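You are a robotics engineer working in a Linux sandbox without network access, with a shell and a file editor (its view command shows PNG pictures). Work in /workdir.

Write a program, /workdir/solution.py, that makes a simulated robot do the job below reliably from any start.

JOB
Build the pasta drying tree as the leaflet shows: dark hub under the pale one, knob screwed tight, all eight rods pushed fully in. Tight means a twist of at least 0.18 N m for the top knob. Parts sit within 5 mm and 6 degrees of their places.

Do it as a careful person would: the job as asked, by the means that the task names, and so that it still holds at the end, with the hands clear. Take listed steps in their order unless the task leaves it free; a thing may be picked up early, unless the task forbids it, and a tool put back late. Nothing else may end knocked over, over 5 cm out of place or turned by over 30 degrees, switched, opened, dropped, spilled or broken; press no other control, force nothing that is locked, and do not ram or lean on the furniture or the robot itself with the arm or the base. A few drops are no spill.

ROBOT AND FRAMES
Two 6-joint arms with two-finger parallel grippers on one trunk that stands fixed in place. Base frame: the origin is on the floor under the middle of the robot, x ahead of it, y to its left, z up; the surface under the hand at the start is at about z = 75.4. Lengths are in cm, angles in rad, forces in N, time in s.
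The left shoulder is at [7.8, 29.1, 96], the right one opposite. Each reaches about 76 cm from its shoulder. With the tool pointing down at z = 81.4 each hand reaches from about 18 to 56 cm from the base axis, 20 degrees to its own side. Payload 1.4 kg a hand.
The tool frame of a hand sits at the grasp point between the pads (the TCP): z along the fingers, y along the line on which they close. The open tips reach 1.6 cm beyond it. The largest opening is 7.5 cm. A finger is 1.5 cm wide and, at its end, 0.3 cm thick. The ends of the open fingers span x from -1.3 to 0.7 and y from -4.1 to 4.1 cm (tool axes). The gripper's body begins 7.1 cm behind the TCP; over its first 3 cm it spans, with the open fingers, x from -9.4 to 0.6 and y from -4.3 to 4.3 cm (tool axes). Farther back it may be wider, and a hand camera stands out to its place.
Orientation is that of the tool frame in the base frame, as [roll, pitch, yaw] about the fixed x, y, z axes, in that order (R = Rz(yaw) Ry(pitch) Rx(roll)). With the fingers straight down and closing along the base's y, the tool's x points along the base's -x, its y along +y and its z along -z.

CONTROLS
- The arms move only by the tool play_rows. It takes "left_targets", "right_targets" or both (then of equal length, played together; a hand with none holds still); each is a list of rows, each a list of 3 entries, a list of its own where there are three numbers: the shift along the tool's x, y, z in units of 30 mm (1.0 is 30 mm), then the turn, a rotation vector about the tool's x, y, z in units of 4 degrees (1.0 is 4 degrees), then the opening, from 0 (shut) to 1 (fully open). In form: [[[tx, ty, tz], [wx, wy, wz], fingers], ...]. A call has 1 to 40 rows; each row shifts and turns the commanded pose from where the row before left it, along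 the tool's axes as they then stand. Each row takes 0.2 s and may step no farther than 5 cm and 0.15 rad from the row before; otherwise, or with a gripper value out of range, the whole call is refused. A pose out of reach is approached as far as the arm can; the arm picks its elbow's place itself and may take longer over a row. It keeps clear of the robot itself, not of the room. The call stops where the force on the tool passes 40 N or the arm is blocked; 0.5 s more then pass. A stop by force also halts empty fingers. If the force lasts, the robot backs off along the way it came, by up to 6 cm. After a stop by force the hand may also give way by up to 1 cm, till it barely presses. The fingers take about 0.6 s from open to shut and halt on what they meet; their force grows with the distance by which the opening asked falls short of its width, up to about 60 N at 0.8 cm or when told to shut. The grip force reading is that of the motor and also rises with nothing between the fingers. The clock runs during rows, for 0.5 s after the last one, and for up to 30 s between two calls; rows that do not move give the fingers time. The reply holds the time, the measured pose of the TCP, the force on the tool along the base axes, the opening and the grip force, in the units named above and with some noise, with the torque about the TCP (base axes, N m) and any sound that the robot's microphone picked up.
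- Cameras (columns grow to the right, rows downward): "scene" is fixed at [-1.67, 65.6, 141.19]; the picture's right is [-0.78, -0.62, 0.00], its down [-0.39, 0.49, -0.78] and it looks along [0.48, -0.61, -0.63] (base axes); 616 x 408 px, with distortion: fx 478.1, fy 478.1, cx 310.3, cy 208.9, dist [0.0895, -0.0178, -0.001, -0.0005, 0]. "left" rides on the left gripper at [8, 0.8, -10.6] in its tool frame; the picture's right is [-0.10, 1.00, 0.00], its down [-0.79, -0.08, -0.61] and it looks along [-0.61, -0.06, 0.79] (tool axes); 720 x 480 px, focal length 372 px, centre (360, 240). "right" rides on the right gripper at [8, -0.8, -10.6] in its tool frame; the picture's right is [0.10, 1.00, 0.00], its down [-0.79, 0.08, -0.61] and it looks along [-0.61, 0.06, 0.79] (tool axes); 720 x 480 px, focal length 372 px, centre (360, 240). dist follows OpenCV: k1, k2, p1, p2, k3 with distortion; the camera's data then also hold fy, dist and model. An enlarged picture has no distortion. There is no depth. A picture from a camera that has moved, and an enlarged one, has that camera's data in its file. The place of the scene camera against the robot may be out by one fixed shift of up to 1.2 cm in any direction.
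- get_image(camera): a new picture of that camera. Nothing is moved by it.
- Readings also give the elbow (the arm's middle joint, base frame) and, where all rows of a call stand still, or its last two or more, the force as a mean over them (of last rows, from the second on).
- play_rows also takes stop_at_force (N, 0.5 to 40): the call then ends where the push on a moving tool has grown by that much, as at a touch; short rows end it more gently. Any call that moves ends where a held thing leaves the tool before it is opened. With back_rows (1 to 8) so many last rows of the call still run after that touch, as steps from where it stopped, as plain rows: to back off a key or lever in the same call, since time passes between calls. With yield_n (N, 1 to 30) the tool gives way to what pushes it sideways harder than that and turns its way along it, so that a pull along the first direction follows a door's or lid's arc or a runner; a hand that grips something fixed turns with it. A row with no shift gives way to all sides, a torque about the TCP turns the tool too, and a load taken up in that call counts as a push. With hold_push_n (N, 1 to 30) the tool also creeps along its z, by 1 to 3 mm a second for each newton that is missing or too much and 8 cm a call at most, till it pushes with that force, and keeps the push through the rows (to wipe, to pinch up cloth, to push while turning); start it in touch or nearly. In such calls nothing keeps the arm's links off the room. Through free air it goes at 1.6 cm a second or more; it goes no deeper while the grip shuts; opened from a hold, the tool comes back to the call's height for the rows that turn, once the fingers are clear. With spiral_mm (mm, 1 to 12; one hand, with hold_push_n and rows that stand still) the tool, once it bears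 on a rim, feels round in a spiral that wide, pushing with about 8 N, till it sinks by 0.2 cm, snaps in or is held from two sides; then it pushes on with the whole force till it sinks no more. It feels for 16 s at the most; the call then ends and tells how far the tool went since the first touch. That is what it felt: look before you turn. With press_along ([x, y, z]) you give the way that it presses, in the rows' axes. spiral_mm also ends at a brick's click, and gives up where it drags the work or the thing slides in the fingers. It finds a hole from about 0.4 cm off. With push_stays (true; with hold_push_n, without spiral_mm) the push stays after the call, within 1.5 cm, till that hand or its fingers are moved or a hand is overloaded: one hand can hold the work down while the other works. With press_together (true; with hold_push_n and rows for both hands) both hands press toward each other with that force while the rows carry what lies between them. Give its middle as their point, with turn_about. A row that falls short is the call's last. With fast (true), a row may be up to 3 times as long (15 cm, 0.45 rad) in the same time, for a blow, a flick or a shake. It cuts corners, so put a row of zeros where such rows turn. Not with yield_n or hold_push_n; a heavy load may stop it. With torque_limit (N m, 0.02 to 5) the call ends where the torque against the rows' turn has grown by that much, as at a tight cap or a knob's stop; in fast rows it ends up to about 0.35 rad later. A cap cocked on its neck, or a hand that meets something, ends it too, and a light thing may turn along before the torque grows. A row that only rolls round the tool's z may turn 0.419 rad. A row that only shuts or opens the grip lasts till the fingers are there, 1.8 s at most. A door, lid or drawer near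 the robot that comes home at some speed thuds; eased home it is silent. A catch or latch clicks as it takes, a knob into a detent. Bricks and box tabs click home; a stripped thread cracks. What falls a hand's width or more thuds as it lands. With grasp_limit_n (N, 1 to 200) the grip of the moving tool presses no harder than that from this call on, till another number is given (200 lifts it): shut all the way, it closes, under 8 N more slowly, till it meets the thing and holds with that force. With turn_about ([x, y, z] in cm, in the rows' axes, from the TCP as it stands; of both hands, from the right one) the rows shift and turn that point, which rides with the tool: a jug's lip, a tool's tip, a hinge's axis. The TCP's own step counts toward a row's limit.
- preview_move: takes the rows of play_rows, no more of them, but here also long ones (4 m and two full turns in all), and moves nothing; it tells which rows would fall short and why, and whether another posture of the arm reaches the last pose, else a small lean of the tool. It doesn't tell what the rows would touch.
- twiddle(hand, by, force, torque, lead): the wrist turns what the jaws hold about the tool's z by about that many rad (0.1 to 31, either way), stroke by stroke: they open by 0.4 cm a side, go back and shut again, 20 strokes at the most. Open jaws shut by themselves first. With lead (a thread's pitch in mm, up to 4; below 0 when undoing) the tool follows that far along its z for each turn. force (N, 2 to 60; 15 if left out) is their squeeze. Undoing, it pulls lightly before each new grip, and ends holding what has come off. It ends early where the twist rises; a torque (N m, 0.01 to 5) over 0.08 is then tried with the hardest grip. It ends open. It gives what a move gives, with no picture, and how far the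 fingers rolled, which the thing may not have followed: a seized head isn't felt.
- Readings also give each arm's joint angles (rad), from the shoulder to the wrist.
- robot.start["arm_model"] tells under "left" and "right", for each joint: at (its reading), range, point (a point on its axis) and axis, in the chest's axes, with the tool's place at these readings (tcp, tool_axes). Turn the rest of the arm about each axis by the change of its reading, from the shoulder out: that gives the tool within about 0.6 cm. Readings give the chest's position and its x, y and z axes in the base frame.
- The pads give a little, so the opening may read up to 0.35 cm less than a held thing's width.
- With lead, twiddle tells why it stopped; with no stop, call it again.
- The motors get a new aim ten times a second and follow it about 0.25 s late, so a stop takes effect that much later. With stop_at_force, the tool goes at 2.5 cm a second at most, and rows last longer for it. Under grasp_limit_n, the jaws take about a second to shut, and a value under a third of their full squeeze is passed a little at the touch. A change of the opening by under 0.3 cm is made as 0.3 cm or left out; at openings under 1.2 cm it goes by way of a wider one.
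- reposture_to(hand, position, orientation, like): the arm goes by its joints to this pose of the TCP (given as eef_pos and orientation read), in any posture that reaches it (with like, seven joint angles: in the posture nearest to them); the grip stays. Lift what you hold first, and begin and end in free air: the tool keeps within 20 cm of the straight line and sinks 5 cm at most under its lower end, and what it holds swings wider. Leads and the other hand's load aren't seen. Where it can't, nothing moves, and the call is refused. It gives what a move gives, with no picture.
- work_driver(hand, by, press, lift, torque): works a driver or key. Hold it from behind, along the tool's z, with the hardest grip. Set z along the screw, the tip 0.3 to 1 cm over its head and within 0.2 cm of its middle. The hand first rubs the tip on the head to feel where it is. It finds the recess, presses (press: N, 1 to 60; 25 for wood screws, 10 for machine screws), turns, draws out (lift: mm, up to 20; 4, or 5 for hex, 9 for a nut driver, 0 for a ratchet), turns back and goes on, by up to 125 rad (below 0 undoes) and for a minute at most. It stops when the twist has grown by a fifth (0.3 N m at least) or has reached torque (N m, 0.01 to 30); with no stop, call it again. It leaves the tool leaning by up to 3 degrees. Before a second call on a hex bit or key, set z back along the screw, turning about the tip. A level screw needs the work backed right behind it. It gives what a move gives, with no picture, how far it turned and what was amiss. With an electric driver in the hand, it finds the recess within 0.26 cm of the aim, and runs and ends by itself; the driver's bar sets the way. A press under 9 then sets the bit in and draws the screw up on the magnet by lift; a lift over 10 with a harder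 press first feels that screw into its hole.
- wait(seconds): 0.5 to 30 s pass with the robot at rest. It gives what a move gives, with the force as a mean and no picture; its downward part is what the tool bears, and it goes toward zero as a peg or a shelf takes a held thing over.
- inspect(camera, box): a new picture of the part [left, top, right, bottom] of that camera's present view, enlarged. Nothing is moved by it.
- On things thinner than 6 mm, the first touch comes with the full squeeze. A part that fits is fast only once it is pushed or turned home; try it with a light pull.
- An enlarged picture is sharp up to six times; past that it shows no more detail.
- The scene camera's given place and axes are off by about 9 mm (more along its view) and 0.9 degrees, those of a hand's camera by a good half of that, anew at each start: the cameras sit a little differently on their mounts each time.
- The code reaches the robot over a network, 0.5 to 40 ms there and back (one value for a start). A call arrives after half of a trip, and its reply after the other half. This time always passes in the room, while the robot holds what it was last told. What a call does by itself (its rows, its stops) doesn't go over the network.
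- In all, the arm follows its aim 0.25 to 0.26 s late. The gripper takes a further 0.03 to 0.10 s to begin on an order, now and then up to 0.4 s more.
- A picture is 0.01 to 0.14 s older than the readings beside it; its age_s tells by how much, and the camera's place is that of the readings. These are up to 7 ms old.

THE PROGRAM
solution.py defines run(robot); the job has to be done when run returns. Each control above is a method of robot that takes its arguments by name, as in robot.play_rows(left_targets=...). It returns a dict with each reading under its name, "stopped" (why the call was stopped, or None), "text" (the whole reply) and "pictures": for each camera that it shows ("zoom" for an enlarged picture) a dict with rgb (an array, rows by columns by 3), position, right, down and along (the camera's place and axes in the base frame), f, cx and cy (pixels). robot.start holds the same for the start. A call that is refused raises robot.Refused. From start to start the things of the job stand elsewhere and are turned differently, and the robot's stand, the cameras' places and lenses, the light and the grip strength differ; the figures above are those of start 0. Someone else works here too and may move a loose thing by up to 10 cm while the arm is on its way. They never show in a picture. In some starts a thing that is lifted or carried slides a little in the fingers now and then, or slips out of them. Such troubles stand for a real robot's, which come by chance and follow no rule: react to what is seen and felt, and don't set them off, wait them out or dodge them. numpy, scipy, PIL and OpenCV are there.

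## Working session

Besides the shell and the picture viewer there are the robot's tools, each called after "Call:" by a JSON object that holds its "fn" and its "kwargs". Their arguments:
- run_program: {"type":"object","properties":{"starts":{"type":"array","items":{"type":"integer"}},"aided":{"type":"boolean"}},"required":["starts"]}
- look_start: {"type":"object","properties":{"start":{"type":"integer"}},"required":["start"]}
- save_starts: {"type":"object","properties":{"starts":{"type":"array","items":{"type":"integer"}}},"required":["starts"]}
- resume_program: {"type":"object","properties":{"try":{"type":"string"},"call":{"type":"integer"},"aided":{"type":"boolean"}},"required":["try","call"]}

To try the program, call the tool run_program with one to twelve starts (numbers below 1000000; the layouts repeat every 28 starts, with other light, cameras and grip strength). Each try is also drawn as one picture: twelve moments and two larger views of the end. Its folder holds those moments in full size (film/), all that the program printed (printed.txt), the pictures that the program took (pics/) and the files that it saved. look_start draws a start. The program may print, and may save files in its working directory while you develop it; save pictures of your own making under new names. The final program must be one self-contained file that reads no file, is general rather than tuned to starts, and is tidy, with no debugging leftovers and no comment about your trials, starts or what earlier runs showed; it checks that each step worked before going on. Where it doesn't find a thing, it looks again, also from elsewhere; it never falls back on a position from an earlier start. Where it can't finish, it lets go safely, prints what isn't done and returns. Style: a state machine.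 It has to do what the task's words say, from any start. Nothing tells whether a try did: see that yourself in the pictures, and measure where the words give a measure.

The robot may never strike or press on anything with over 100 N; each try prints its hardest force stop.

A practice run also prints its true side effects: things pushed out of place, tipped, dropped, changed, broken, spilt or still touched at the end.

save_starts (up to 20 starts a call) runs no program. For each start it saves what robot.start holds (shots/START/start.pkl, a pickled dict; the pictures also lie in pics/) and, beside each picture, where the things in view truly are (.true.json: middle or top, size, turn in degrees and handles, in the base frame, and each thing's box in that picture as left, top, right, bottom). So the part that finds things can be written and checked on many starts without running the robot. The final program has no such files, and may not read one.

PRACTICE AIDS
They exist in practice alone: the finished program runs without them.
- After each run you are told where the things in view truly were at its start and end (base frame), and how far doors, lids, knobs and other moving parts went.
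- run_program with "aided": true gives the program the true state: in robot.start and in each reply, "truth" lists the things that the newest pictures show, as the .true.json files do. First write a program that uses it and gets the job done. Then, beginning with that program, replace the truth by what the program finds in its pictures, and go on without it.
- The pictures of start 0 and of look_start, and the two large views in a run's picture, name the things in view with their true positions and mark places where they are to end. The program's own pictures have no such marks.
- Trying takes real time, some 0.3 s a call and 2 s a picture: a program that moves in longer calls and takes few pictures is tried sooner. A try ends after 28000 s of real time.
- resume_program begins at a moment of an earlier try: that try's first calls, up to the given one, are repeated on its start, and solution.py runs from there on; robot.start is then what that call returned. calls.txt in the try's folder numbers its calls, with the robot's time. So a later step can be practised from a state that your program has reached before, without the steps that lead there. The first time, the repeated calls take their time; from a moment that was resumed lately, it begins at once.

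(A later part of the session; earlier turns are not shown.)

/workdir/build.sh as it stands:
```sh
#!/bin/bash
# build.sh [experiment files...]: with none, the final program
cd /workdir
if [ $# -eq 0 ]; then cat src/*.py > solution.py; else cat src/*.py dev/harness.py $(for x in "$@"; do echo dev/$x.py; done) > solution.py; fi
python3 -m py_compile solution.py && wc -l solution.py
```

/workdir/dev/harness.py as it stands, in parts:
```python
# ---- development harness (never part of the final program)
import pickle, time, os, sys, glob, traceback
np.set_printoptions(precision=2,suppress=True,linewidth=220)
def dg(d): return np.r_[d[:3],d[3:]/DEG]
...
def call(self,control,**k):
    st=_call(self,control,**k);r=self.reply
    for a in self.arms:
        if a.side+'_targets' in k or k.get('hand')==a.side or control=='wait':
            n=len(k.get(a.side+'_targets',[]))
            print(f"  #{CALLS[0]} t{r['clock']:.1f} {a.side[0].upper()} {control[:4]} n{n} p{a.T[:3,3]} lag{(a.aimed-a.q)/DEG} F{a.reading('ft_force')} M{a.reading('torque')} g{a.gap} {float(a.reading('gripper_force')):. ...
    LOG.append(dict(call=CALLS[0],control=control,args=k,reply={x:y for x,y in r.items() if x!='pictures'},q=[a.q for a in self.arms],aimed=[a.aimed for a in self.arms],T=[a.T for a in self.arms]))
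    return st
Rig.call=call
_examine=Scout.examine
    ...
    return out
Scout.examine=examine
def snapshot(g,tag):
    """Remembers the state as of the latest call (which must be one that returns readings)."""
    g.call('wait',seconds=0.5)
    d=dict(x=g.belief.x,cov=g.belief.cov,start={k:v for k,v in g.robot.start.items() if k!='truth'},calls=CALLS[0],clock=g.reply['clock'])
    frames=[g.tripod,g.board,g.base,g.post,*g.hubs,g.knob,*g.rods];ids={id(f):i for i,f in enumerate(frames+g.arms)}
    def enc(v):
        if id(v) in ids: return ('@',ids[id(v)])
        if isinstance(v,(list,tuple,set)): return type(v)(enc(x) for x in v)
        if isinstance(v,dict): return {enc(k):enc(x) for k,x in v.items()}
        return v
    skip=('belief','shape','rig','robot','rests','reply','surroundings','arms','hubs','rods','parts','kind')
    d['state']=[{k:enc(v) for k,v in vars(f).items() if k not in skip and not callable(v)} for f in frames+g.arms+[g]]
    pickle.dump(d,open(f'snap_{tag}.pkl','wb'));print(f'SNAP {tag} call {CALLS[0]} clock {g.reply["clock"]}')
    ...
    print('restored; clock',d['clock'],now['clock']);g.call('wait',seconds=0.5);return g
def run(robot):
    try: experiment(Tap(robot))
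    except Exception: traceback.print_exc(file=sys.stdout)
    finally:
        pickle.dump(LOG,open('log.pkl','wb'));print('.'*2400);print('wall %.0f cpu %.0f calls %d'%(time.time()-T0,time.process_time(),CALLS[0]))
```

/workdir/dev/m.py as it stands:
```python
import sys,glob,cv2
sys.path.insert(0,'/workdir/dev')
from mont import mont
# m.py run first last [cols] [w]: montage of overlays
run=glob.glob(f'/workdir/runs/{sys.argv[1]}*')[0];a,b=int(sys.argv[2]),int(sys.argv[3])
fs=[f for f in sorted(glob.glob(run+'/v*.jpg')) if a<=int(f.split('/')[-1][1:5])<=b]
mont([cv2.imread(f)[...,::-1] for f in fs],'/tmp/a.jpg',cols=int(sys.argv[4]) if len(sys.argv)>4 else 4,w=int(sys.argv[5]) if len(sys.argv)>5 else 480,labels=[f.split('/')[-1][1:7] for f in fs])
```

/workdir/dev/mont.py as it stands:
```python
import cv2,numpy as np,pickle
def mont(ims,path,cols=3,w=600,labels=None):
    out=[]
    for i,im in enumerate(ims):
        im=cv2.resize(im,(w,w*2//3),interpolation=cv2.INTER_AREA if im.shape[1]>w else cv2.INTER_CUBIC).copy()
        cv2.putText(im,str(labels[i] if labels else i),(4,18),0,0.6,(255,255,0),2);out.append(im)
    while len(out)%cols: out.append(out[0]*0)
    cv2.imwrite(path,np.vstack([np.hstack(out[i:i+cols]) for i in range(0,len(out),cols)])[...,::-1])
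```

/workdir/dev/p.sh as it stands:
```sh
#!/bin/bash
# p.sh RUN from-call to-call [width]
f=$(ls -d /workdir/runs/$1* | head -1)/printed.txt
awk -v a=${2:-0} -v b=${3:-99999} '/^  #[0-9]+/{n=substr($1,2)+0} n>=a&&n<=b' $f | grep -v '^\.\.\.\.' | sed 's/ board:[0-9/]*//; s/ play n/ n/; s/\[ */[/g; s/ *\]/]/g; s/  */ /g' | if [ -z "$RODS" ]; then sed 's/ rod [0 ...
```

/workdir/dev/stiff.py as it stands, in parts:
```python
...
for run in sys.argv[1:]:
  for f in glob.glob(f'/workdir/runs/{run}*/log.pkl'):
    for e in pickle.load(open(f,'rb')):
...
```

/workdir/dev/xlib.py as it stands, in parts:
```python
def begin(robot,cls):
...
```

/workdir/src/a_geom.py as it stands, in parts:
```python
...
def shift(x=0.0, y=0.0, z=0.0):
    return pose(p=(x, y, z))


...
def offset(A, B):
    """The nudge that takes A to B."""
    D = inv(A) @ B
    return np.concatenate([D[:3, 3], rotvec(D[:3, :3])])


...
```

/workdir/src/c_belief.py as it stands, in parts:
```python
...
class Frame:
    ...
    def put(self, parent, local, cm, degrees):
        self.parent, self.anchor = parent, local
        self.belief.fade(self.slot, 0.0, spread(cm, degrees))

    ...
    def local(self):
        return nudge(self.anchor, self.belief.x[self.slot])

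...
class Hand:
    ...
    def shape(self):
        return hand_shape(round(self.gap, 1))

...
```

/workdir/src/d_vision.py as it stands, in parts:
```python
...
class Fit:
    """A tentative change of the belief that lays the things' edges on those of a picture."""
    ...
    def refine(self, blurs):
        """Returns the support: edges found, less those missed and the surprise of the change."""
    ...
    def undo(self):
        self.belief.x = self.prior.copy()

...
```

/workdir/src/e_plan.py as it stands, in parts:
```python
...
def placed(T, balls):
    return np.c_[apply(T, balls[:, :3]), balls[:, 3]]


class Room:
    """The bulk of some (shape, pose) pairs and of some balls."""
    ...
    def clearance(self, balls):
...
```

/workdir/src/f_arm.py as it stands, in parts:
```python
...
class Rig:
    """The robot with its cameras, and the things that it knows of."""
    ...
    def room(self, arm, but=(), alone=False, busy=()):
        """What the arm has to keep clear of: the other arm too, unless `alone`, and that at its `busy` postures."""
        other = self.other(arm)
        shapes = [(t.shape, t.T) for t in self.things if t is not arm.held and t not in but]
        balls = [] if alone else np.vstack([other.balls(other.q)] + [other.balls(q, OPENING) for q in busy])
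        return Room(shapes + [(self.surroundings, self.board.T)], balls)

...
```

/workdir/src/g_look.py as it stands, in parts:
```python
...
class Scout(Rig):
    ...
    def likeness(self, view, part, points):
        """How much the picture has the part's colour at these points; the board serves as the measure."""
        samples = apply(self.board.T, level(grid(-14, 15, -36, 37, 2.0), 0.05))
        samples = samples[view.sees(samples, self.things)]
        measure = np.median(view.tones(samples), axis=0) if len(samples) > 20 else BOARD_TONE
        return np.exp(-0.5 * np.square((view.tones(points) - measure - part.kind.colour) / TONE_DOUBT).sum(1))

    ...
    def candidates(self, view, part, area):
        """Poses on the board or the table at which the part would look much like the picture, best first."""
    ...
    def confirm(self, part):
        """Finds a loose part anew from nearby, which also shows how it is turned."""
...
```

Call:
{"fn": "run_program", "kwargs": {"starts": [0,18,24], "aided": true}}

```text
start 0: the program ran to its end; ended at 18 s after 9 calls; force stops 0; side effects: none; picture: runs/012_start0/film.png
truly, at the start (base frame, cm): square post middle [57.0, -24.0, 90.8], turned -90.0 degrees; dark hub middle [57.0, 31.0, 78.0], turned -90.0 degrees; drying rod middle [41.0, 29.5, 78.1], turned 0.0 degrees; drying rod middle [41.0, 33.7, 78.1], turned 0.0 degrees; drying rod middle [41.0, 37.9, 78.1], turned 0.0 degrees; drying rod middle [41.0, 42.1, 78.1], turned 0.0 degrees; pale hub middle [57.0, 40.5, 78.0], turned -90.0 degrees; drying rod middle [41.0, -13.5, 78.1], turned 0.0 degrees; drying rod middle [41.0, -17.7, 78.1], turned 0.0 degrees; drying rod middle [41.0, -21.9, 78.1], turned 0.0 degrees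; drying rod middle [41.0, -26.1, 78.1], turned 0.0 degrees; top knob middle [49.5, -9.5, 78.2], turned -70.0 degrees; marble base middle [48.0, 8.0, 78.9], turned -90.0 degrees; blue work board middle [47.0, 8.0, 77.5], turned -90.0 degrees
truly, at the end (base frame, cm): square post middle [57.0, -24.0, 90.8], turned -90.0 degrees; dark hub middle [57.0, 31.0, 78.0], turned -90.0 degrees; drying rod middle [41.0, 29.5, 78.1], turned 0.0 degrees; drying rod middle [41.0, 33.7, 78.1], turned 0.0 degrees; drying rod middle [41.0, 37.9, 78.1], turned 0.0 degrees; drying rod middle [41.0, 42.1, 78.1], turned 0.0 degrees; pale hub middle [57.0, 40.5, 78.0], turned -90.0 degrees; drying rod middle [41.0, -13.5, 78.1], turned 0.0 degrees; drying rod middle [41.0, -17.7, 78.1], turned 0.0 degrees; drying rod middle [41.0, -21.9, 78.1], turned 0.0 degrees; drying rod middle [41.0, -26.1, 78.1], turned 0.0 degrees; top knob middle [49.5, -9.5, 78.2], turned -70.0 degrees; marble base middle [48.0, 8.0, 78.9], turned -90.0 degrees; blue work board middle [47.0, 8.0, 77.5], turned -90.0 degrees; pasta tree leaflet middle [77.5, 8.0, 88.7], turned -90.0 degrees
nsions (has 0, gufunc core with signature (n?,k),(k,m?)->(n?,m?) requires 1)
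................................................................................................................................................................................................................................................................................................................................................................................................................................................................................................................................................................................................................................................................................................................................................................................................................................................................................................................................................................................................................................................................................................................................................................................................................................................................................................................................................................................................................................................................................................................................................................................................................................................................................................................................................................................................................................................................................................................................................................................................................................................................................................................................................................................................................................................................................................................................................................................................................................................................................................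
wall 27 cpu 8 calls 9

start 18: the program ran to its end; ended at 18 s after 9 calls; force stops 0; side effects: none; picture: runs/012_start18/film.png
truly, at the start (base frame, cm): square post middle [52.0, -29.0, 90.8], turned -90.0 degrees; dark hub middle [52.0, 26.0, 78.0], turned -90.0 degrees; drying rod middle [36.0, 24.5, 78.1], turned 0.0 degrees; drying rod middle [36.0, 28.7, 78.1], turned 0.0 degrees; drying rod middle [36.0, 32.9, 78.1], turned 0.0 degrees; drying rod middle [36.0, 37.1, 78.1], turned 0.0 degrees; pale hub middle [52.0, 35.5, 78.0], turned -90.0 degrees; drying rod middle [36.0, -18.5, 78.1], turned 0.0 degrees; drying rod middle [36.0, -22.7, 78.1], turned 0.0 degrees; drying rod middle [36.0, -26.9, 78.1], turned 0.0 degrees; drying rod middle [36.0, -31.1, 78.1], turned 0.0 degrees; top knob middle [49.4, -22.2, 78.2], turned -14.0 degrees; marble base middle [43.0, 3.0, 78.9], turned -90.0 degrees; blue work board middle [42.0, 3.0, 77.5], turned -90.0 degrees
truly, at the end (base frame, cm): square post middle [52.0, -29.0, 90.8], turned -90.0 degrees; dark hub middle [52.0, 26.0, 78.0], turned -90.0 degrees; drying rod middle [36.0, 24.5, 78.1], turned 0.0 degrees; drying rod middle [36.0, 28.7, 78.1], turned 0.0 degrees; drying rod middle [36.0, 32.9, 78.1], turned 0.0 degrees; drying rod middle [36.0, 37.1, 78.1], turned 0.0 degrees; pale hub middle [52.0, 35.5, 78.0], turned -90.0 degrees; drying rod middle [36.0, -18.5, 78.1], turned 0.0 degrees; drying rod middle [36.0, -22.7, 78.1], turned 0.0 degrees; drying rod middle [36.0, -26.9, 78.1], turned 0.0 degrees; drying rod middle [36.0, -31.1, 78.1], turned 0.0 degrees; top knob middle [49.4, -22.2, 78.2], turned -14.0 degrees; marble base middle [43.0, 3.0, 78.9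], turned -90.0 degrees; blue work board middle [42.0, 3.0, 77.5], turned -90.0 degrees; pasta tree leaflet middle [72.5, 3.0, 88.7], turned -90.0 degrees
nsions (has 0, gufunc core with signature (n?,k),(k,m?)->(n?,m?) requires 1)
........................................................................................................................................................................................................................................................................................................................................................................................................................................................................................................................................................................................................................................................................................................................................................................................................................................................................................................................................................................................................................................................................................................................................................................................................................................................................................................................................................................................................................................................................................................................................................................................................................................................................................................................................................................................................................................................................................................................................................................................................................................................................................................................................................................................................................................................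........................................................................................................................................................................................................................................
wall 28 cpu 8 calls 9

start 24: the program ran to its end; ended at 20 s after 9 calls; force stops 0; side effects: none; picture: runs/012_start24/film.png
truly, at the start (base frame, cm): square post middle [67.0, -29.0, 90.8], turned -90.0 degrees; dark hub middle [67.0, 26.0, 78.0], turned -90.0 degrees; drying rod middle [51.0, 24.5, 78.1], turned 0.0 degrees; drying rod middle [51.0, 28.7, 78.1], turned 0.0 degrees; drying rod middle [51.0, 32.9, 78.1], turned 0.0 degrees; drying rod middle [51.0, 37.1, 78.1], turned 0.0 degrees; pale hub middle [67.0, 35.5, 78.0], turned -90.0 degrees; drying rod middle [51.0, -18.5, 78.1], turned 0.0 degrees; drying rod middle [51.0, -22.7, 78.1], turned 0.0 degrees; drying rod middle [51.0, -26.9, 78.1], turned 0.0 degrees; drying rod middle [51.0, -31.1, 78.1], turned 0.0 degrees; top knob middle [44.7, -36.5, 77.6], turned 131.0 degrees
truly, at the end (base frame, cm): square post middle [67.0, -29.0, 90.8], turned -90.0 degrees; dark hub middle [67.0, 26.0, 78.0], turned -90.0 degrees; drying rod middle [51.0, 24.5, 78.1], turned 0.0 degrees; drying rod middle [51.0, 28.7, 78.1], turned 0.0 degrees; drying rod middle [51.0, 32.9, 78.1], turned 0.0 degrees; drying rod middle [51.0, 37.1, 78.1], turned 0.0 degrees; pale hub middle [67.0, 35.5, 78.0], turned -90.0 degrees; drying rod middle [51.0, -18.5, 78.1], turned 0.0 degrees; drying rod middle [51.0, -22.7, 78.1], turned 0.0 degrees; drying rod middle [51.0, -26.9, 78.1], turned 0.0 degrees; drying rod middle [51.0, -31.1, 78.1], turned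 0.0 degrees; top knob middle [44.7, -36.5, 77.6], turned 131.0 degrees; marble base middle [58.0, 3.0, 78.9], turned -90.0 degrees; blue work board middle [57.0, 3.0, 77.5], turned -90.0 degrees; pasta tree leaflet middle [87.5, 3.0, 88.7], turned -90.0 degrees
sions (has 0, gufunc core with signature (n?,k),(k,m?)->(n?,m?) requires 1)
.............................................................................................................................................................................................................................................................................................................................................................................................................................................................................................................................................................................................................................................................................................................................................................................................................................................................................................................................................................................................................................................................................................................................................................................................................................................................................................................................................................................................................................................................................................................................................................................................................................................................................................................................................................................................................................................................................................................................................................................................................................................................................................................................................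...................................................................................................................................................................................................................................................................................................................................................
wall 30 cpu 10 calls 9
```

```bash
cd /workdir; RODS=1 dev/p.sh 012_start18 0 100 300; python3 dev/m.py 012_start18 0 100 2 720
```

```text
board [41.24 3.09 76.66] 3
 #1 t4.3 L repo n0 p[29.69 15.87 102.93] lag[0. 0. 0. 0. 0. 0.] F[-0.8 0.2 -0.3] M[0. 0.01 -0.01] g7.5 0 
 #2 t5.0 R repo n0 p[24.91 -8.51 103.09] lag[0. 0. 0. 0. 0. 0.] F[0. 0.3 -0.5] M[-0.01 0.01 -0.01] g7.5 0 
 #3 t7.8 L n11 p[26.44 31.44 100.84] lag[0.14 -0.36 0.15 -0.13 -0.02 0.11] F[1.8 -1.1 1.8] M[0. 0.03 0.04] g7.5 0 
 #4 t10.7 R n12 p[26.56 -30.34 100.94] lag[-0.24 -0.05 0.1 -0.13 -0.16 -0.1] F[-1.4 2.7 -0.6] M[-0.01 0.1 -0.09] g7.5 0 
 #6 look left f372 hand[0.34 -0.5 0.23 0.39 0.36 0.09] base:90/108 rod 1:36/37 rod 2:34/35 rod 3:32/33 rod 4:30/31 | 
 #6 look right f372 hand[0.29 -0.33 -0.72 0.17 -0.26 -0.32] base:61/72 post:72/83 rod 5:29/30 rod 6:28/29 rod 7:26/28 rod 8:26/27 | 
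 #6 look left f372 hand[0.03 -0.01 -0.03 -0.03 -0.02 -0.] base:88/108 dark hub:37/42 rod 1:36/37 rod 2:34/35 rod 3:32/33 rod 4:30/31 | dark hub[-0.01 -0.05 -0.06 -0.2 -0.94 0.42]
dark hub [10.14 22.96 1.28]
 #6 look left f372 hand[0.01 -0. -0.01 -0.01 0. -0.] base:88/108 dark hub:36/40 pale hub:44/50 rod 1:36/37 rod 2:34/35 rod 3:32/33 rod 4:30/31 | pale hub[0.03 -0. -0.03 -0.05 0.01 -0.08]
pale hub [10.05 32.47 1.38]
knob False
 #7 t17.9 L n15 p[41.8 4.81 90.86] lag[0.07 0.16 -0.25 0.44 0.03 -0.05] F[-4.3 3.4 -0.5] M[-0.06 -0.04 -0.04] g7.5 0 
 #8 look left f372 hand[0.03 0.24 -0.02 -0.07 0.2 0.14] base:140/158 rod 5:34/35 rod 6:26/29 rod 7:21/23 rod 8:16/18 | 
Traceback (most recent call last):
 File "solution.py", line 1656, in run
 try: experiment(Tap(robot))
 ~~~~~~~~~~^^^^^^^^^^^^
 File "solution.py", line 1691, in experiment
 print(g.confirm(g.base),g.base.local)
 ^^^^^^^^^^^^
 File "solution.py", line 512, in local
 return nudge(self.anchor, self.belief.x[self.slot])
 File "solution.py", line 84, in nudge
 return T @ pose(rot(d[3:]), d[:3])
 ~~^~~~~~~~~~~~~~~~~~~~~~~~~
ValueError: matmul: Input operand 0 does not have enough dimensions (has 0, gufunc core with signature (n?,k),(k,m?)->(n?,m?) requires 1)
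wall 28 cpu 8 calls 9
```

View /tmp/a.jpg

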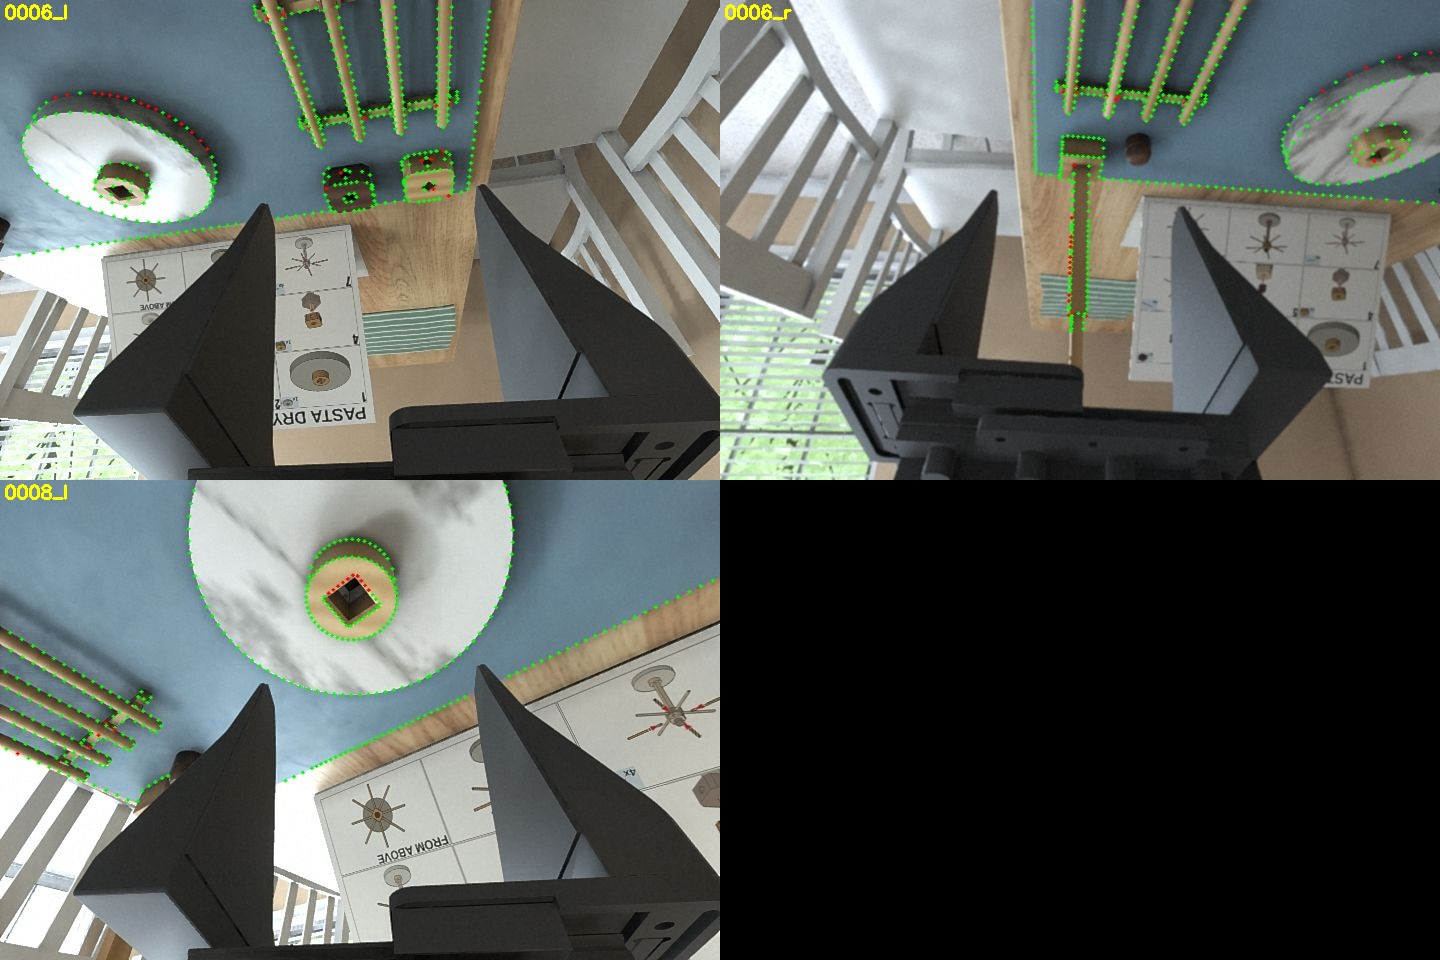

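```bash
cd /workdir; ls runs/012_start18 runs/012_start18/pics; cat dev/lib.py dev/t3.py; cat runs/012_start18/calls.txt; cat runs/012_start18/pics/*zoom*.json | head -50
```

```text
runs/012_start18:
calls.txt
film
film.png
log.pkl
pics
printed.txt
solution.py
v0006_left.jpg
v0006_right.jpg
v0008_left.jpg

runs/012_start18/pics:
000_left.json
000_left.png
000_right.json
000_right.png
000_scene.json
000_scene.png
007_left.json
007_left.png
008_right.json
008_right.png
011_left.json
011_left.png
012_zoom.json
012_zoom.png
import pickle,json,sys,glob,time,os
os.environ.setdefault('OMP_NUM_THREADS','1');os.environ.setdefault('OPENBLAS_NUM_THREADS','1')
sys.path.insert(0,'/workdir/dev')
for _f in sorted(glob.glob('/workdir/src/[a-w]_*.py')): exec(compile(open(_f).read(),_f,'exec'),globals())
from mont import mont
np.set_printoptions(precision=2,suppress=True,linewidth=200)
def overlay(fit,scale=1):
    view=fit.view
    im=cv2.resize(view.rgb,None,fx=scale,fy=scale,interpolation=cv2.INTER_CUBIC).copy()
    for _,uv,n in fit.outlines(fit.things):
        if not len(uv): continue
        w,wt=view.peaks(uv,n,3); ok=(wt*(abs(w)<1.5)).max(1)>0.4
        for (u,v),o in zip(uv,ok): cv2.circle(im,(int(((u+.5)*scale-.5)*16),int(((v+.5)*scale-.5)*16)),20,(0,255,0) if o else (255,0,0),-1,cv2.LINE_AA,4)
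    return im
def dg(d): return np.r_[d[:3],d[3:]/DEG]
from lib import *
from t2 import truth,R
ims=[]
for n in map(int,sys.argv[1:]) if len(sys.argv)>1 else range(28):
    r=R();r.start=pickle.load(open(f'/workdir/shots/{n}/start.pkl','rb'));g=Scout(r);tr=truth(n);p=tr['square post']['centre'];bx,by=p[0]-9,p[1]+32
    t=time.time();V=[g.view(a,r.start['pictures'][a.side if a else 'scene']) for a in (None,g.left,g.right)]
    T=g.rough_board(V);ok=g.find_board(V)
    s=f"{n} rough {dg(offset(shift(bx-1,by,76.6),T))[[0,1,5]]} {[int(v in ok) for v in V]} {dg(offset(shift(bx-1,by,76.6),g.board.T))[[0,1,2,5]]} {time.time()-t:.1f}s"
    for part,name in [(g.base,'marble base'),(g.hubs[0],'dark hub'),(g.hubs[1],'pale hub'),(g.knob,'top knob')]:
        t=time.time()
        for i in (1,2,0):
            if V[i] in ok and g.spot(V[i],part): break
        if part.known and name in tr:
            c=apply(part.local,part.middle)+(bx-1,by,76.6);s+=f" | {name[:4]} v{i} {norm(c-tr[name]['centre']):.2f} tilt {math.acos(min(1,part.local[2,2]))/DEG:.0f}/{tr[name]['tilt']} yaw {(math.atan2(part.local[1,0],part.local[0,0])/DEG+45)%90-45:.0f} {time.time()-t:.1f}s"
        else: s+=f" | {name[:4]} NONE {time.time()-t:.1f}s"
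    print(s,flush=True)
1 4.3 s reposture_to
2 5.0 s reposture_to
3 7.8 s play_rows
4 10.7 s play_rows
5 10.7 s get_image
6 10.8 s get_image
7 17.9 s play_rows
8 17.9 s get_image
9 18.2 s inspect
{"position": [33.34, 8.64, 99.74], "right": [0.5302, 0.8479, -0.0052], "down": [0.5362, -0.3304, 0.7768], "along": [0.6569, -0.4147, -0.6298], "f": 701.3, "cx": 384.8, "cy": 452.2, "age_s": 0.14}
```

```bash
cd /workdir; df -h . | tail -1; python3 - <<'E'
p='dev/harness.py';s=open(p).read()
a=s.index('def snapshot');b=s.index('def run(robot)')
s=s[:a]+'''def frames_of(g): return [g.tripod,g.board,g.base,g.post,*g.hubs,g.knob,*g.rods]+g.arms
def state(g):
    frames=frames_of(g);ids={id(f):i for i,f in enumerate(frames)}
    def enc(v):
        if id(v) in ids: return ('@',ids[id(v)])
        if isinstance(v,(list,tuple,set)): return type(v)(enc(x) for x in v)
        if isinstance(v,dict): return {enc(k):enc(x) for k,x in v.items()}
        return v
    skip=('belief','shape','rig','robot','rests','reply','surroundings','arms','hubs','rods','parts','kind')
    return pickle.dumps(dict(x=g.belief.x,cov=g.belief.cov,calls=CALLS[0],clock=g.reply['clock'],reply={k:v for k,v in g.reply.items() if k not in('pictures','truth')},
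        state=[{k:enc(v) for k,v in vars(f).items() if k not in skip and not callable(v)} for f in frames+[g]]))
def unstate(g,blob):
    d=pickle.loads(blob);frames=frames_of(g);g.belief.x,g.belief.cov=d['x'],d['cov'];CALLS[0]=d['calls'];g.reply=d['reply']
    def dec(v):
        if isinstance(v,tuple) and len(v)==2 and isinstance(v[0],str) and v[0]=='@': return frames[v[1]]
        if isinstance(v,(list,tuple,set)): return type(v)(dec(x) for x in v)
        if isinstance(v,dict): return {dec(k):dec(x) for k,x in v.items()}
        return v
    for f,st in zip(frames+[g],d['state']): vars(f).update({k:dec(v) for k,v in st.items()})
    return d
def start_of(g): return {k:v for k,v in g.robot.start.items() if k!='truth'}
_view=Rig.view
def view(self,arm,picture=None,around=()):
    v=_view(self,arm,picture,around)
    if picture is None and isinstance(self.robot,Tap):
        if not os.path.exists('start.pkl'): pickle.dump(start_of(self),open('start.pkl','wb'))
        pic=dict(next(iter(self.robot.last['pictures'].values())));pic['rgb']=zlib.crc32(np.ascontiguousarray(pic['rgb']).tobytes())
        with open('views.pkl','ab') as f: pickle.dump((CALLS[0],arm and arm.side,pic,zlib.compress(state(self),1),self.robot.last.get('truth')),f)
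    return v
Rig.view=view
def snapshot(g,tag):
    """Remembers the state as of the latest call (which must be one that returns readings)."""
    g.call('wait',seconds=0.5)
    if not os.path.exists('start.pkl'): pickle.dump(start_of(g),open('start.pkl','wb'))
    open(f'snap_{tag}.pkl','wb').write(state(g));print(f'SNAP {tag} call {CALLS[0]} clock {g.reply["clock"]}')
def restore(cls,robot,run,tag):
    now=robot.start;robot.start=pickle.load(open(f'/workdir/runs/{run}/start.pkl','rb'));g=cls(robot);d=unstate(g,open(f'/workdir/runs/{run}/snap_{tag}.pkl','rb').read())
    print('restored; clock',d['clock'],now['clock']);g.call('wait',seconds=0.5);return g
'''+s[b:]
s=s.replace('import pickle, time,','import zlib, pickle, time,')
open(p,'w').write(s)
E
cat > dev/off.py <<'E'
"""Offline access to the state and picture at each view of a run: g,view=load(run,call)."""
from lib import *
exec(open('/workdir/dev/harness.py').read().split('def run(robot)')[0].replace('Scout.examine=examine','').replace('Rig.call=call',''))
class Still:
    class Refused(Exception): pass
@functools.lru_cache(None)
def opened(run):
    d=glob.glob(f'/workdir/runs/{run}*')[0];views={}
    with open(d+'/views.pkl','rb') as f:
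        while True:
            try: v=pickle.load(f);views[v[0]]=v
            except EOFError: break
    r=Still();r.start=pickle.load(open(d+'/start.pkl','rb'));cls=[c for c in globals().values() if isinstance(c,type) and issubclass(c,Rig)]
    g=max(cls,key=lambda c:len(c.__mro__))(r)
    files=[f for f in sorted(glob.glob(d+'/pics/*.png'),key=lambda f:int(os.path.basename(f).split('_')[0])) if not os.path.basename(f).startswith('000_')]
    return g,views,files
def load(run,call):
    g,views,files=opened(run);_,side,pic,blob,truth=views[call];unstate(g,zlib.decompress(blob));i=sorted(views).index(call)
    for f in files[i:]+files[:i]:
        rgb=np.ascontiguousarray(cv2.imread(f)[...,::-1])
        if zlib.crc32(rgb.tobytes())==pic['rgb']: break
    else: raise KeyError('no picture')
    g.truth=truth
    return g,g.view(getattr(g,side) if side else None,dict(pic,rgb=rgb))
def show(ims,cols=2,w=720,labels=None): mont(ims,'/tmp/a.jpg',cols=cols,w=w,labels=labels or [str(i) for i in range(len(ims))])
E
cat > dev/x4.py <<'E'
def experiment(robot):
    g=begin(robot,Fitter);L,R=g.arms
    print(g.confirm(g.base))
E
./build.sh xlib x4
```

```text
/dev/vda        252G  2.0G   80G   3% /
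1706 solution.py
```

Call:
{"fn": "run_program", "kwargs": {"starts": [18,24], "aided": true}}

```text
start 18: the program ran to its end; ended at 18 s after 9 calls; force stops 0; side effects: none; picture: runs/013_start18/film.png
truly, at the start (base frame, cm): square post middle [52.0, -29.0, 90.8], turned -90.0 degrees; dark hub middle [52.0, 26.0, 78.0], turned -90.0 degrees; drying rod middle [36.0, 24.5, 78.1], turned 0.0 degrees; drying rod middle [36.0, 28.7, 78.1], turned 0.0 degrees; drying rod middle [36.0, 32.9, 78.1], turned 0.0 degrees; drying rod middle [36.0, 37.1, 78.1], turned 0.0 degrees; pale hub middle [52.0, 35.5, 78.0], turned -90.0 degrees; drying rod middle [36.0, -18.5, 78.1], turned 0.0 degrees; drying rod middle [36.0, -22.7, 78.1], turned 0.0 degrees; drying rod middle [36.0, -26.9, 78.1], turned 0.0 degrees; drying rod middle [36.0, -31.1, 78.1], turned 0.0 degrees; top knob middle [49.4, -22.2, 78.2], turned -14.0 degrees; marble base middle [43.0, 3.0, 78.9], turned -90.0 degrees; blue work board middle [42.0, 3.0, 77.5], turned -90.0 degrees
truly, at the end (base frame, cm): square post middle [52.0, -29.0, 90.8], turned -90.0 degrees; dark hub middle [52.0, 26.0, 78.0], turned -90.0 degrees; drying rod middle [36.0, 24.5, 78.1], turned 0.0 degrees; drying rod middle [36.0, 28.7, 78.1], turned 0.0 degrees; drying rod middle [36.0, 32.9, 78.1], turned 0.0 degrees; drying rod middle [36.0, 37.1, 78.1], turned 0.0 degrees; pale hub middle [52.0, 35.5, 78.0], turned -90.0 degrees; drying rod middle [36.0, -18.5, 78.1], turned 0.0 degrees; drying rod middle [36.0, -22.7, 78.1], turned 0.0 degrees; drying rod middle [36.0, -26.9, 78.1], turned 0.0 degrees; drying rod middle [36.0, -31.1, 78.1], turned 0.0 degrees; top knob middle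 [49.4, -22.2, 78.2], turned -14.0 degrees; marble base middle [43.0, 3.0, 78.9], turned -90.0 degrees; blue work board middle [42.0, 3.0, 77.5], turned -90.0 degrees; pasta tree leaflet middle [72.5, 3.0, 88.7], turned -90.0 degrees
se:139/159 knob:4/6 rod 5:34/35 rod 6:26/29 rod 7:22/23 rod 8:16/18 | 
False
.........................................................................................................................................................................................................................................................................................................................................................................................................................................................................................................................................................................................................................................................................................................................................................................................................................................................................................................................................................................................................................................................................................................................................................................................................................................................................................................................................................................................................................................................................................................................................................................................................................................................................................................................................................................................................................................................................................................................................................................................................................................................................................................................................................................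.......................................................................................................................................................................................................................................................................................................................
wall 27 cpu 8 calls 9

start 24: the program ran to its end; ended at 18 s after 9 calls; force stops 0; side effects: none; picture: runs/013_start24/film.png
truly, at the start (base frame, cm): square post middle [67.0, -29.0, 90.8], turned -90.0 degrees; dark hub middle [67.0, 26.0, 78.0], turned -90.0 degrees; drying rod middle [51.0, 24.5, 78.1], turned 0.0 degrees; drying rod middle [51.0, 28.7, 78.1], turned 0.0 degrees; drying rod middle [51.0, 32.9, 78.1], turned 0.0 degrees; drying rod middle [51.0, 37.1, 78.1], turned 0.0 degrees; pale hub middle [67.0, 35.5, 78.0], turned -90.0 degrees; drying rod middle [51.0, -18.5, 78.1], turned 0.0 degrees; drying rod middle [51.0, -22.7, 78.1], turned 0.0 degrees; drying rod middle [51.0, -26.9, 78.1], turned 0.0 degrees; drying rod middle [51.0, -31.1, 78.1], turned 0.0 degrees; top knob middle [44.7, -36.5, 77.6], turned 131.0 degrees
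truly, at the end (base frame, cm): square post middle [67.0, -29.0, 90.8], turned -90.0 degrees; dark hub middle [67.0, 26.0, 78.0], turned -90.0 degrees; drying rod middle [51.0, 24.5, 78.1], turned 0.0 degrees; drying rod middle [51.0, 28.7, 78.1], turned 0.0 degrees; drying rod middle [51.0, 32.9, 78.1], turned 0.0 degrees; drying rod middle [51.0, 37.1, 78.1], turned 0.0 degrees; pale hub middle [67.0, 35.5, 78.0], turned -90.0 degrees; drying rod middle [51.0, -18.5, 78.1], turned 0.0 degrees; drying rod middle [51.0, -22.7, 78.1], turned 0.0 degrees; drying rod middle [51.0, -26.9, 78.1], turned 0.0 degrees; drying rod middle [51.0, -31.1, 78.1], turned 0.0 degrees; top knob middle [44.7, -36.5, 77.6], turned 131.0 degrees; marble base middle [58.0, 3.0, 78.9], turned -90.0 degrees; blue work board middle [57.0, 3.0, 77.5], turned -90.0 degrees; pasta tree leaflet middle [87.5, 3.0, 88.7], turned -90.0 degrees
32 0.05] board:30/91 base:37/141 dark hub:5/9 rod 1:9/23 rod 2:6/12 | 
False
................................................................................................................................................................................................................................................................................................................................................................................................................................................................................................................................................................................................................................................................................................................................................................................................................................................................................................................................................................................................................................................................................................................................................................................................................................................................................................................................................................................................................................................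................................................................................................................................................................................................................................................................................................................................................................................................................................................................................................................................................................................................................................................................................................................................................................................................................................................................................................................................................................................................................................................
wall 29 cpu 9 calls 9
```

```bash
cd /workdir; RODS=1 dev/p.sh 013_start24 0 100 300; python3 dev/m.py 013_start24 0 100 2 720; cat > dev/t6.py <<'E'
from off import *
g,v=load('013_start18',9)
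p=g.base;x,y,_=p.local[:3,3];p.anchor=None
c=g.candidates(v,p,(x-3,x+3,y-3,y+3));print(len(c))
for T in c[:8]:
    p.put(g.board,T,(0.5, 0.5, 0.02), (0.05, 0.05, 10));f=Fit(g.belief,v,[p],[t for t in g.things if t is not p]);f.refine((4,2.5,1.5,1))
    balls=placed(p.T,p.shape.balls);room=Room([(t.shape,t.T) for t in g.things if t is not p])
    print(T[:3,3],f.found,f.sought,f.cost,room.clearance(balls),g.likeness(v,p,balls[:,:3]).mean(),dg(offset(shift(1),p.local)));f.undo()
E
python3 dev/t6.py
```

```text
board [56. -17. 76.6] 0
 #1 t4.0 L repo n0 p[25.49 46.7 102.88] lag[0.01 0. -0. -0. -0.01 0.01] F[0. -0.5 -0.3] M[0. 0.03 0.04] g7.49 0 
 #2 t4.7 R repo n0 p[26.75 -45.35 102.63] lag[0. 0. 0. 0. 0. 0.] F[0.4 -0.1 0.3] M[0.02 0.02 0.] g7.49 0 
 #3 t7.2 L n10 p[27.01 30.95 101.05] lag[0.14 -0.18 0.25 -0.21 -0.07 0.23] F[1.4 1.1 1.9] M[-0.02 0.05 -0.05] g7.49 0 
 #4 t9.7 R n10 p[26.9 -30.84 101.12] lag[-0.11 -0.04 0.34 -0.51 -0.14 -0.1] F[1.4 -0.3 1.5] M[0. 0. 0.04] g7.49 0 
 #6 look left f372 hand[1. -4.22 -0.75 0.18 0.04 -4.9] base:16/62 rod 1:10/28 rod 2:10/28 rod 3:6/27 rod 4:4/30 | 
 #6 look right f372 hand[-1.06 -0.13 0.25 0.98 0.58 -1.61] base:20/92 post:3/4 rod 1:5/24 rod 2:5/16 rod 3:2/10 rod 4:1/4 rod 5:16/28 rod 6:5/30 rod 7:6/30 rod 8:13/30 | 
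 #6 look left f372 hand[0. -0.1 -0. -0.14 -0.03 -0.03] base:18/62 dark hub:31/38 rod 1:9/28 rod 2:12/28 rod 3:6/27 rod 4:4/30 | dark hub[-0.1 0.1 0.02 0.04 0.1 -0.17]
dark hub [8.32 40.88 1.99]
 #6 look left f372 hand[0.01 -0.06 -0.04 -0.1 -0. -0.03] base:16/62 dark hub:31/38 pale hub:30/37 rod 1:9/28 rod 2:11/28 rod 3:6/27 rod 4:3/28 | pale hub[0.2 -0.01 -0.11 -0.22 0.09 -0.04]
pale hub [9.52 48.73 0.]
knob False
 #7 t17.8 R n15 p[53.47 -15.26 90.26] lag[0.01 0.93 -1.4 0.46 -0.08 -0.15] F[-4.3 -1.1 0.] M[-0.01 0.03 -0.01] g7.49 0 
 #8 look right f372 hand[0.01 0.24 0.06 0.14 0.32 0.05] base:37/141 dark hub:5/9 rod 1:9/23 rod 2:6/12 | 
False
wall 29 cpu 9 calls 9
0
```

View /tmp/a.jpg

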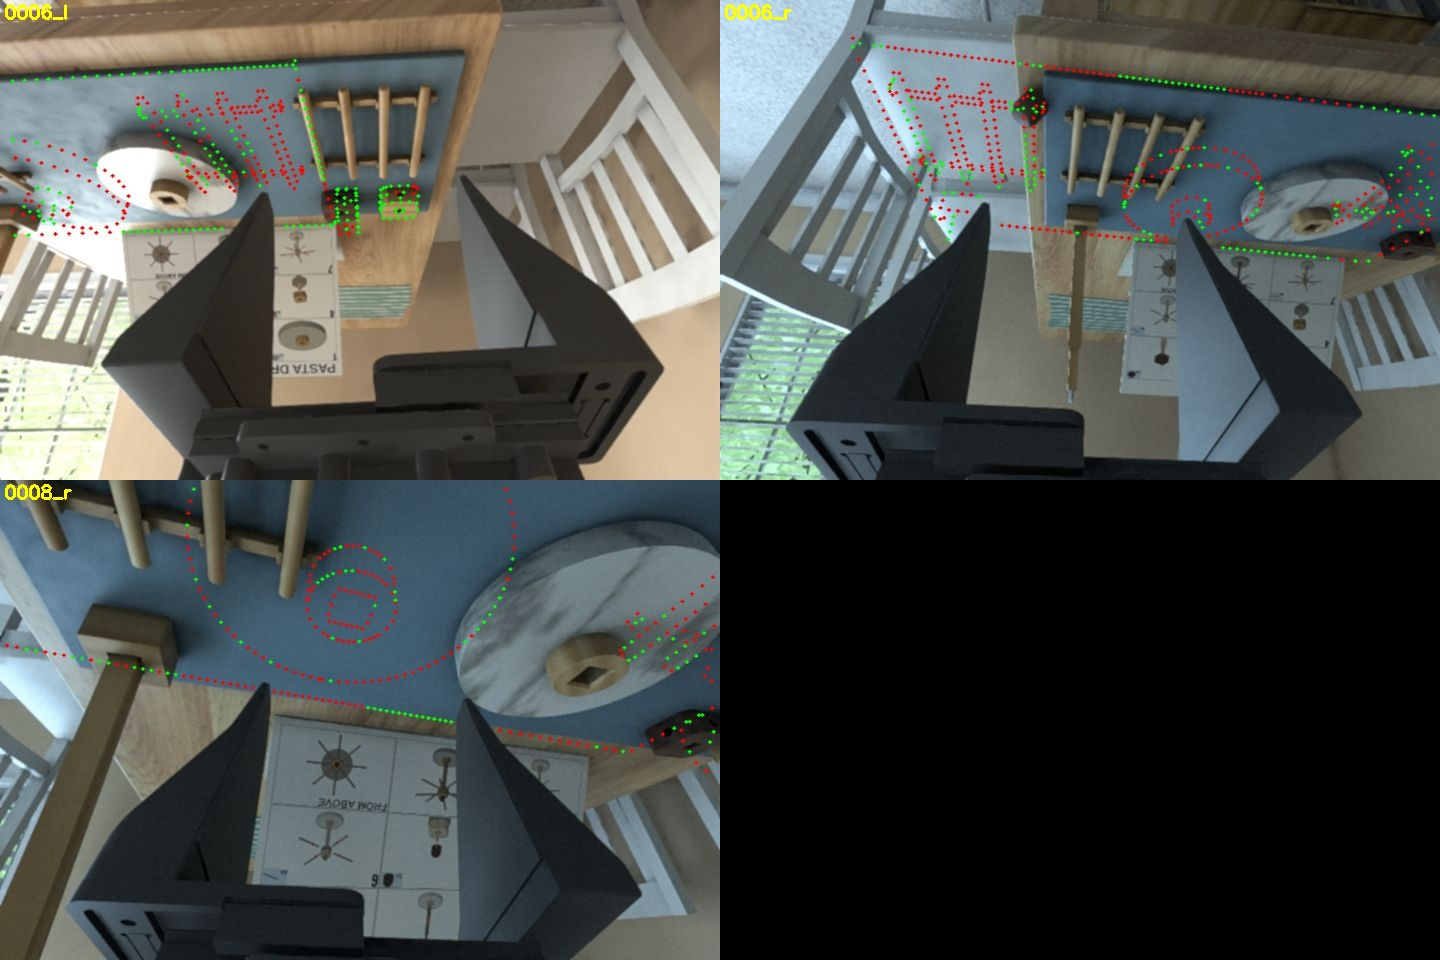

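```bash
cd /workdir; cat > /tmp/s.py <<'E'
import sys;sys.path.insert(0,'/workdir/dev')
from lib import *
for n in range(28):
    s=pickle.load(open(f'/workdir/shots/{n}/start.pkl','rb'))
    tr={t['name']:t for f in glob.glob(f'/workdir/shots/{n}/pics/*.true.json') for t in json.load(open(f))['things']}
    print(n,s['left_eef_pos'],np.array(s['left_orientation']).round(1),s['right_eef_pos'],np.array(s['right_orientation']).round(1),tr['square post']['centre'])
E
python3 /tmp/s.py
```

```text
0 [29.19, 16.23, 102.86] [-3.1 -0.   3.1] [39.7, -30.06, 88.4] [ 3.1  0.  -3.1] [57.0, -24.0, 90.8]
1 [25.3, 10.18, 102.87] [-3.1 -0.   3.1] [39.86, -30.23, 88.36] [-3.1  0.   3.1] [57.0, -29.0, 90.8]
2 [30.58, 29.99, 102.84] [3.1 0.  3.1] [28.52, -17.36, 102.89] [ 3.1  0.  -3.1] [52.0, -39.0, 90.8]
3 [30.6, 29.81, 102.68] [-3.1  0.   3.1] [28.36, -17.49, 102.83] [ 3.1  0.  -3.1] [52.0, -39.0, 90.8]
4 [30.65, 29.98, 102.68] [3.1 0.  3.1] [29.37, -15.76, 102.86] [ 3.1  0.  -3.1] [47.0, -34.0, 90.8]
5 [26.11, 8.24, 102.75] [-3.1  0.   3.1] [31.37, -23.52, 102.9] [ 3.1 -0.   3.1] [52.0, -39.0, 90.8]
6 [30.05, 14.46, 102.77] [-3.1  0.  -3.1] [39.72, -30.21, 88.38] [-3.1  0.   3.1] [57.0, -29.0, 90.8]
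7 [29.29, 16.26, 102.84] [3.1 0.  3.1] [39.69, -29.96, 88.38] [-3.1 -0.  -3.1] [57.0, -24.0, 90.8]
8 [25.46, 10.05, 102.86] [3.1 0.  3.1] [29.71, -15.14, 102.8] [ 3.1 -0.  -3.1] [47.0, -34.0, 90.8]
9 [30.26, 14.38, 102.77] [-3.1  0.   3.1] [39.68, -29.93, 88.35] [-3.1 -0.  -3.1] [57.0, -29.0, 90.8]
10 [28.84, 17.11, 102.86] [ 3.1  0.  -3.1] [26.9, -45.25, 102.56] [-3.1  0.   3.1] [57.0, -29.0, 90.8]
11 [30.63, 29.92, 102.77] [-3.1  0.   3.1] [30.94, -24.51, 102.85] [ 3.1  0.  -3.1] [47.0, -39.0, 90.8]
12 [28.93, 16.81, 102.88] [3.1 0.  3.1] [39.67, -29.96, 88.37] [-3.1 -0.  -3.1] [57.0, -24.0, 90.8]
13 [28.64, 17.22, 102.86] [-3.1 -0.  -3.1] [26.02, -8.4, 102.73] [-3.1  0.  -3.1] [57.0, -29.0, 90.8]
14 [25.14, 10.51, 102.9] [-3.1 -0.   3.1] [29.06, -16.31, 102.86] [ 3.1 -0.  -3.1] [47.0, -34.0, 90.8]
15 [29.55, 26.28, 102.91] [-3.1  0.  -3.1] [39.76, -29.76, 88.39] [ 3.1  0.  -3.1] [52.0, -19.0, 90.8]
16 [23.72, 48.79, 102.77] [ 3.1 -0.  -3.1] [39.72, -29.99, 88.36] [-3.1  0.  -3.1] [62.0, -24.0, 90.8]
17 [30.03, 14.71, 102.81] [3.1 0.  3.1] [30.9, -29.99, 88.45] [-3.1  0.  -3.1] [52.0, -29.0, 90.8]
18 [30.12, 15.07, 102.86] [-3.1  0.   3.1] [25.77, -8.82, 102.81] [ 3.1 -0.  -3.1] [52.0, -29.0, 90.8]
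19 [25.5, 9.99, 102.89] [3.1 0.  3.1] [28.31, -17.5, 102.87] [-3.1 -0.  -3.1] [52.0, -34.0, 90.8]
20 [29.36, 15.8, 102.86] [-3.1 -0.   3.1] [39.8, -30.07, 88.19] [3.1 0.  3.1] [52.0, -24.0, 90.8]
21 [21.73, 50.9, 102.91] [ 3.1  0.  -3.1] [39.31, -29.97, 88.4] [-3.1 -0.  -3.1] [57.0, -19.0, 90.8]
22 [30.64, 30.05, 102.74] [-3.1  0.  -3.1] [29.69, -15.44, 102.88] [-3.1  0.  -3.1] [52.0, -34.0, 90.8]
23 [30.11, 14.38, 102.77] [-3.1  0.   3.1] [26.86, -45.24, 102.81] [-3.1  0.   3.1] [57.0, -29.0, 90.8]
24 [25.49, 46.68, 102.88] [ 3.1  0.  -3.1] [26.74, -45.37, 102.62] [-3.1  0.   3.1] [67.0, -29.0, 90.8]
25 [29.56, 15.42, 102.92] [-3.1  0.   3.1] [26.9, -45.23, 102.74] [-3.1  0.   3.1] [57.0, -29.0, 90.8]
26 [25.17, 10.78, 102.85] [3.1 0.  3.1] [25.7, -9.47, 102.88] [ 3.1  0.  -3.1] [47.0, -29.0, 90.8]
27 [23.74, 48.78, 102.8] [ 3.1 -0.  -3.1] [39.65, -29.94, 88.38] [-3.1 -0.  -3.1] [62.0, -24.0, 90.8]
```

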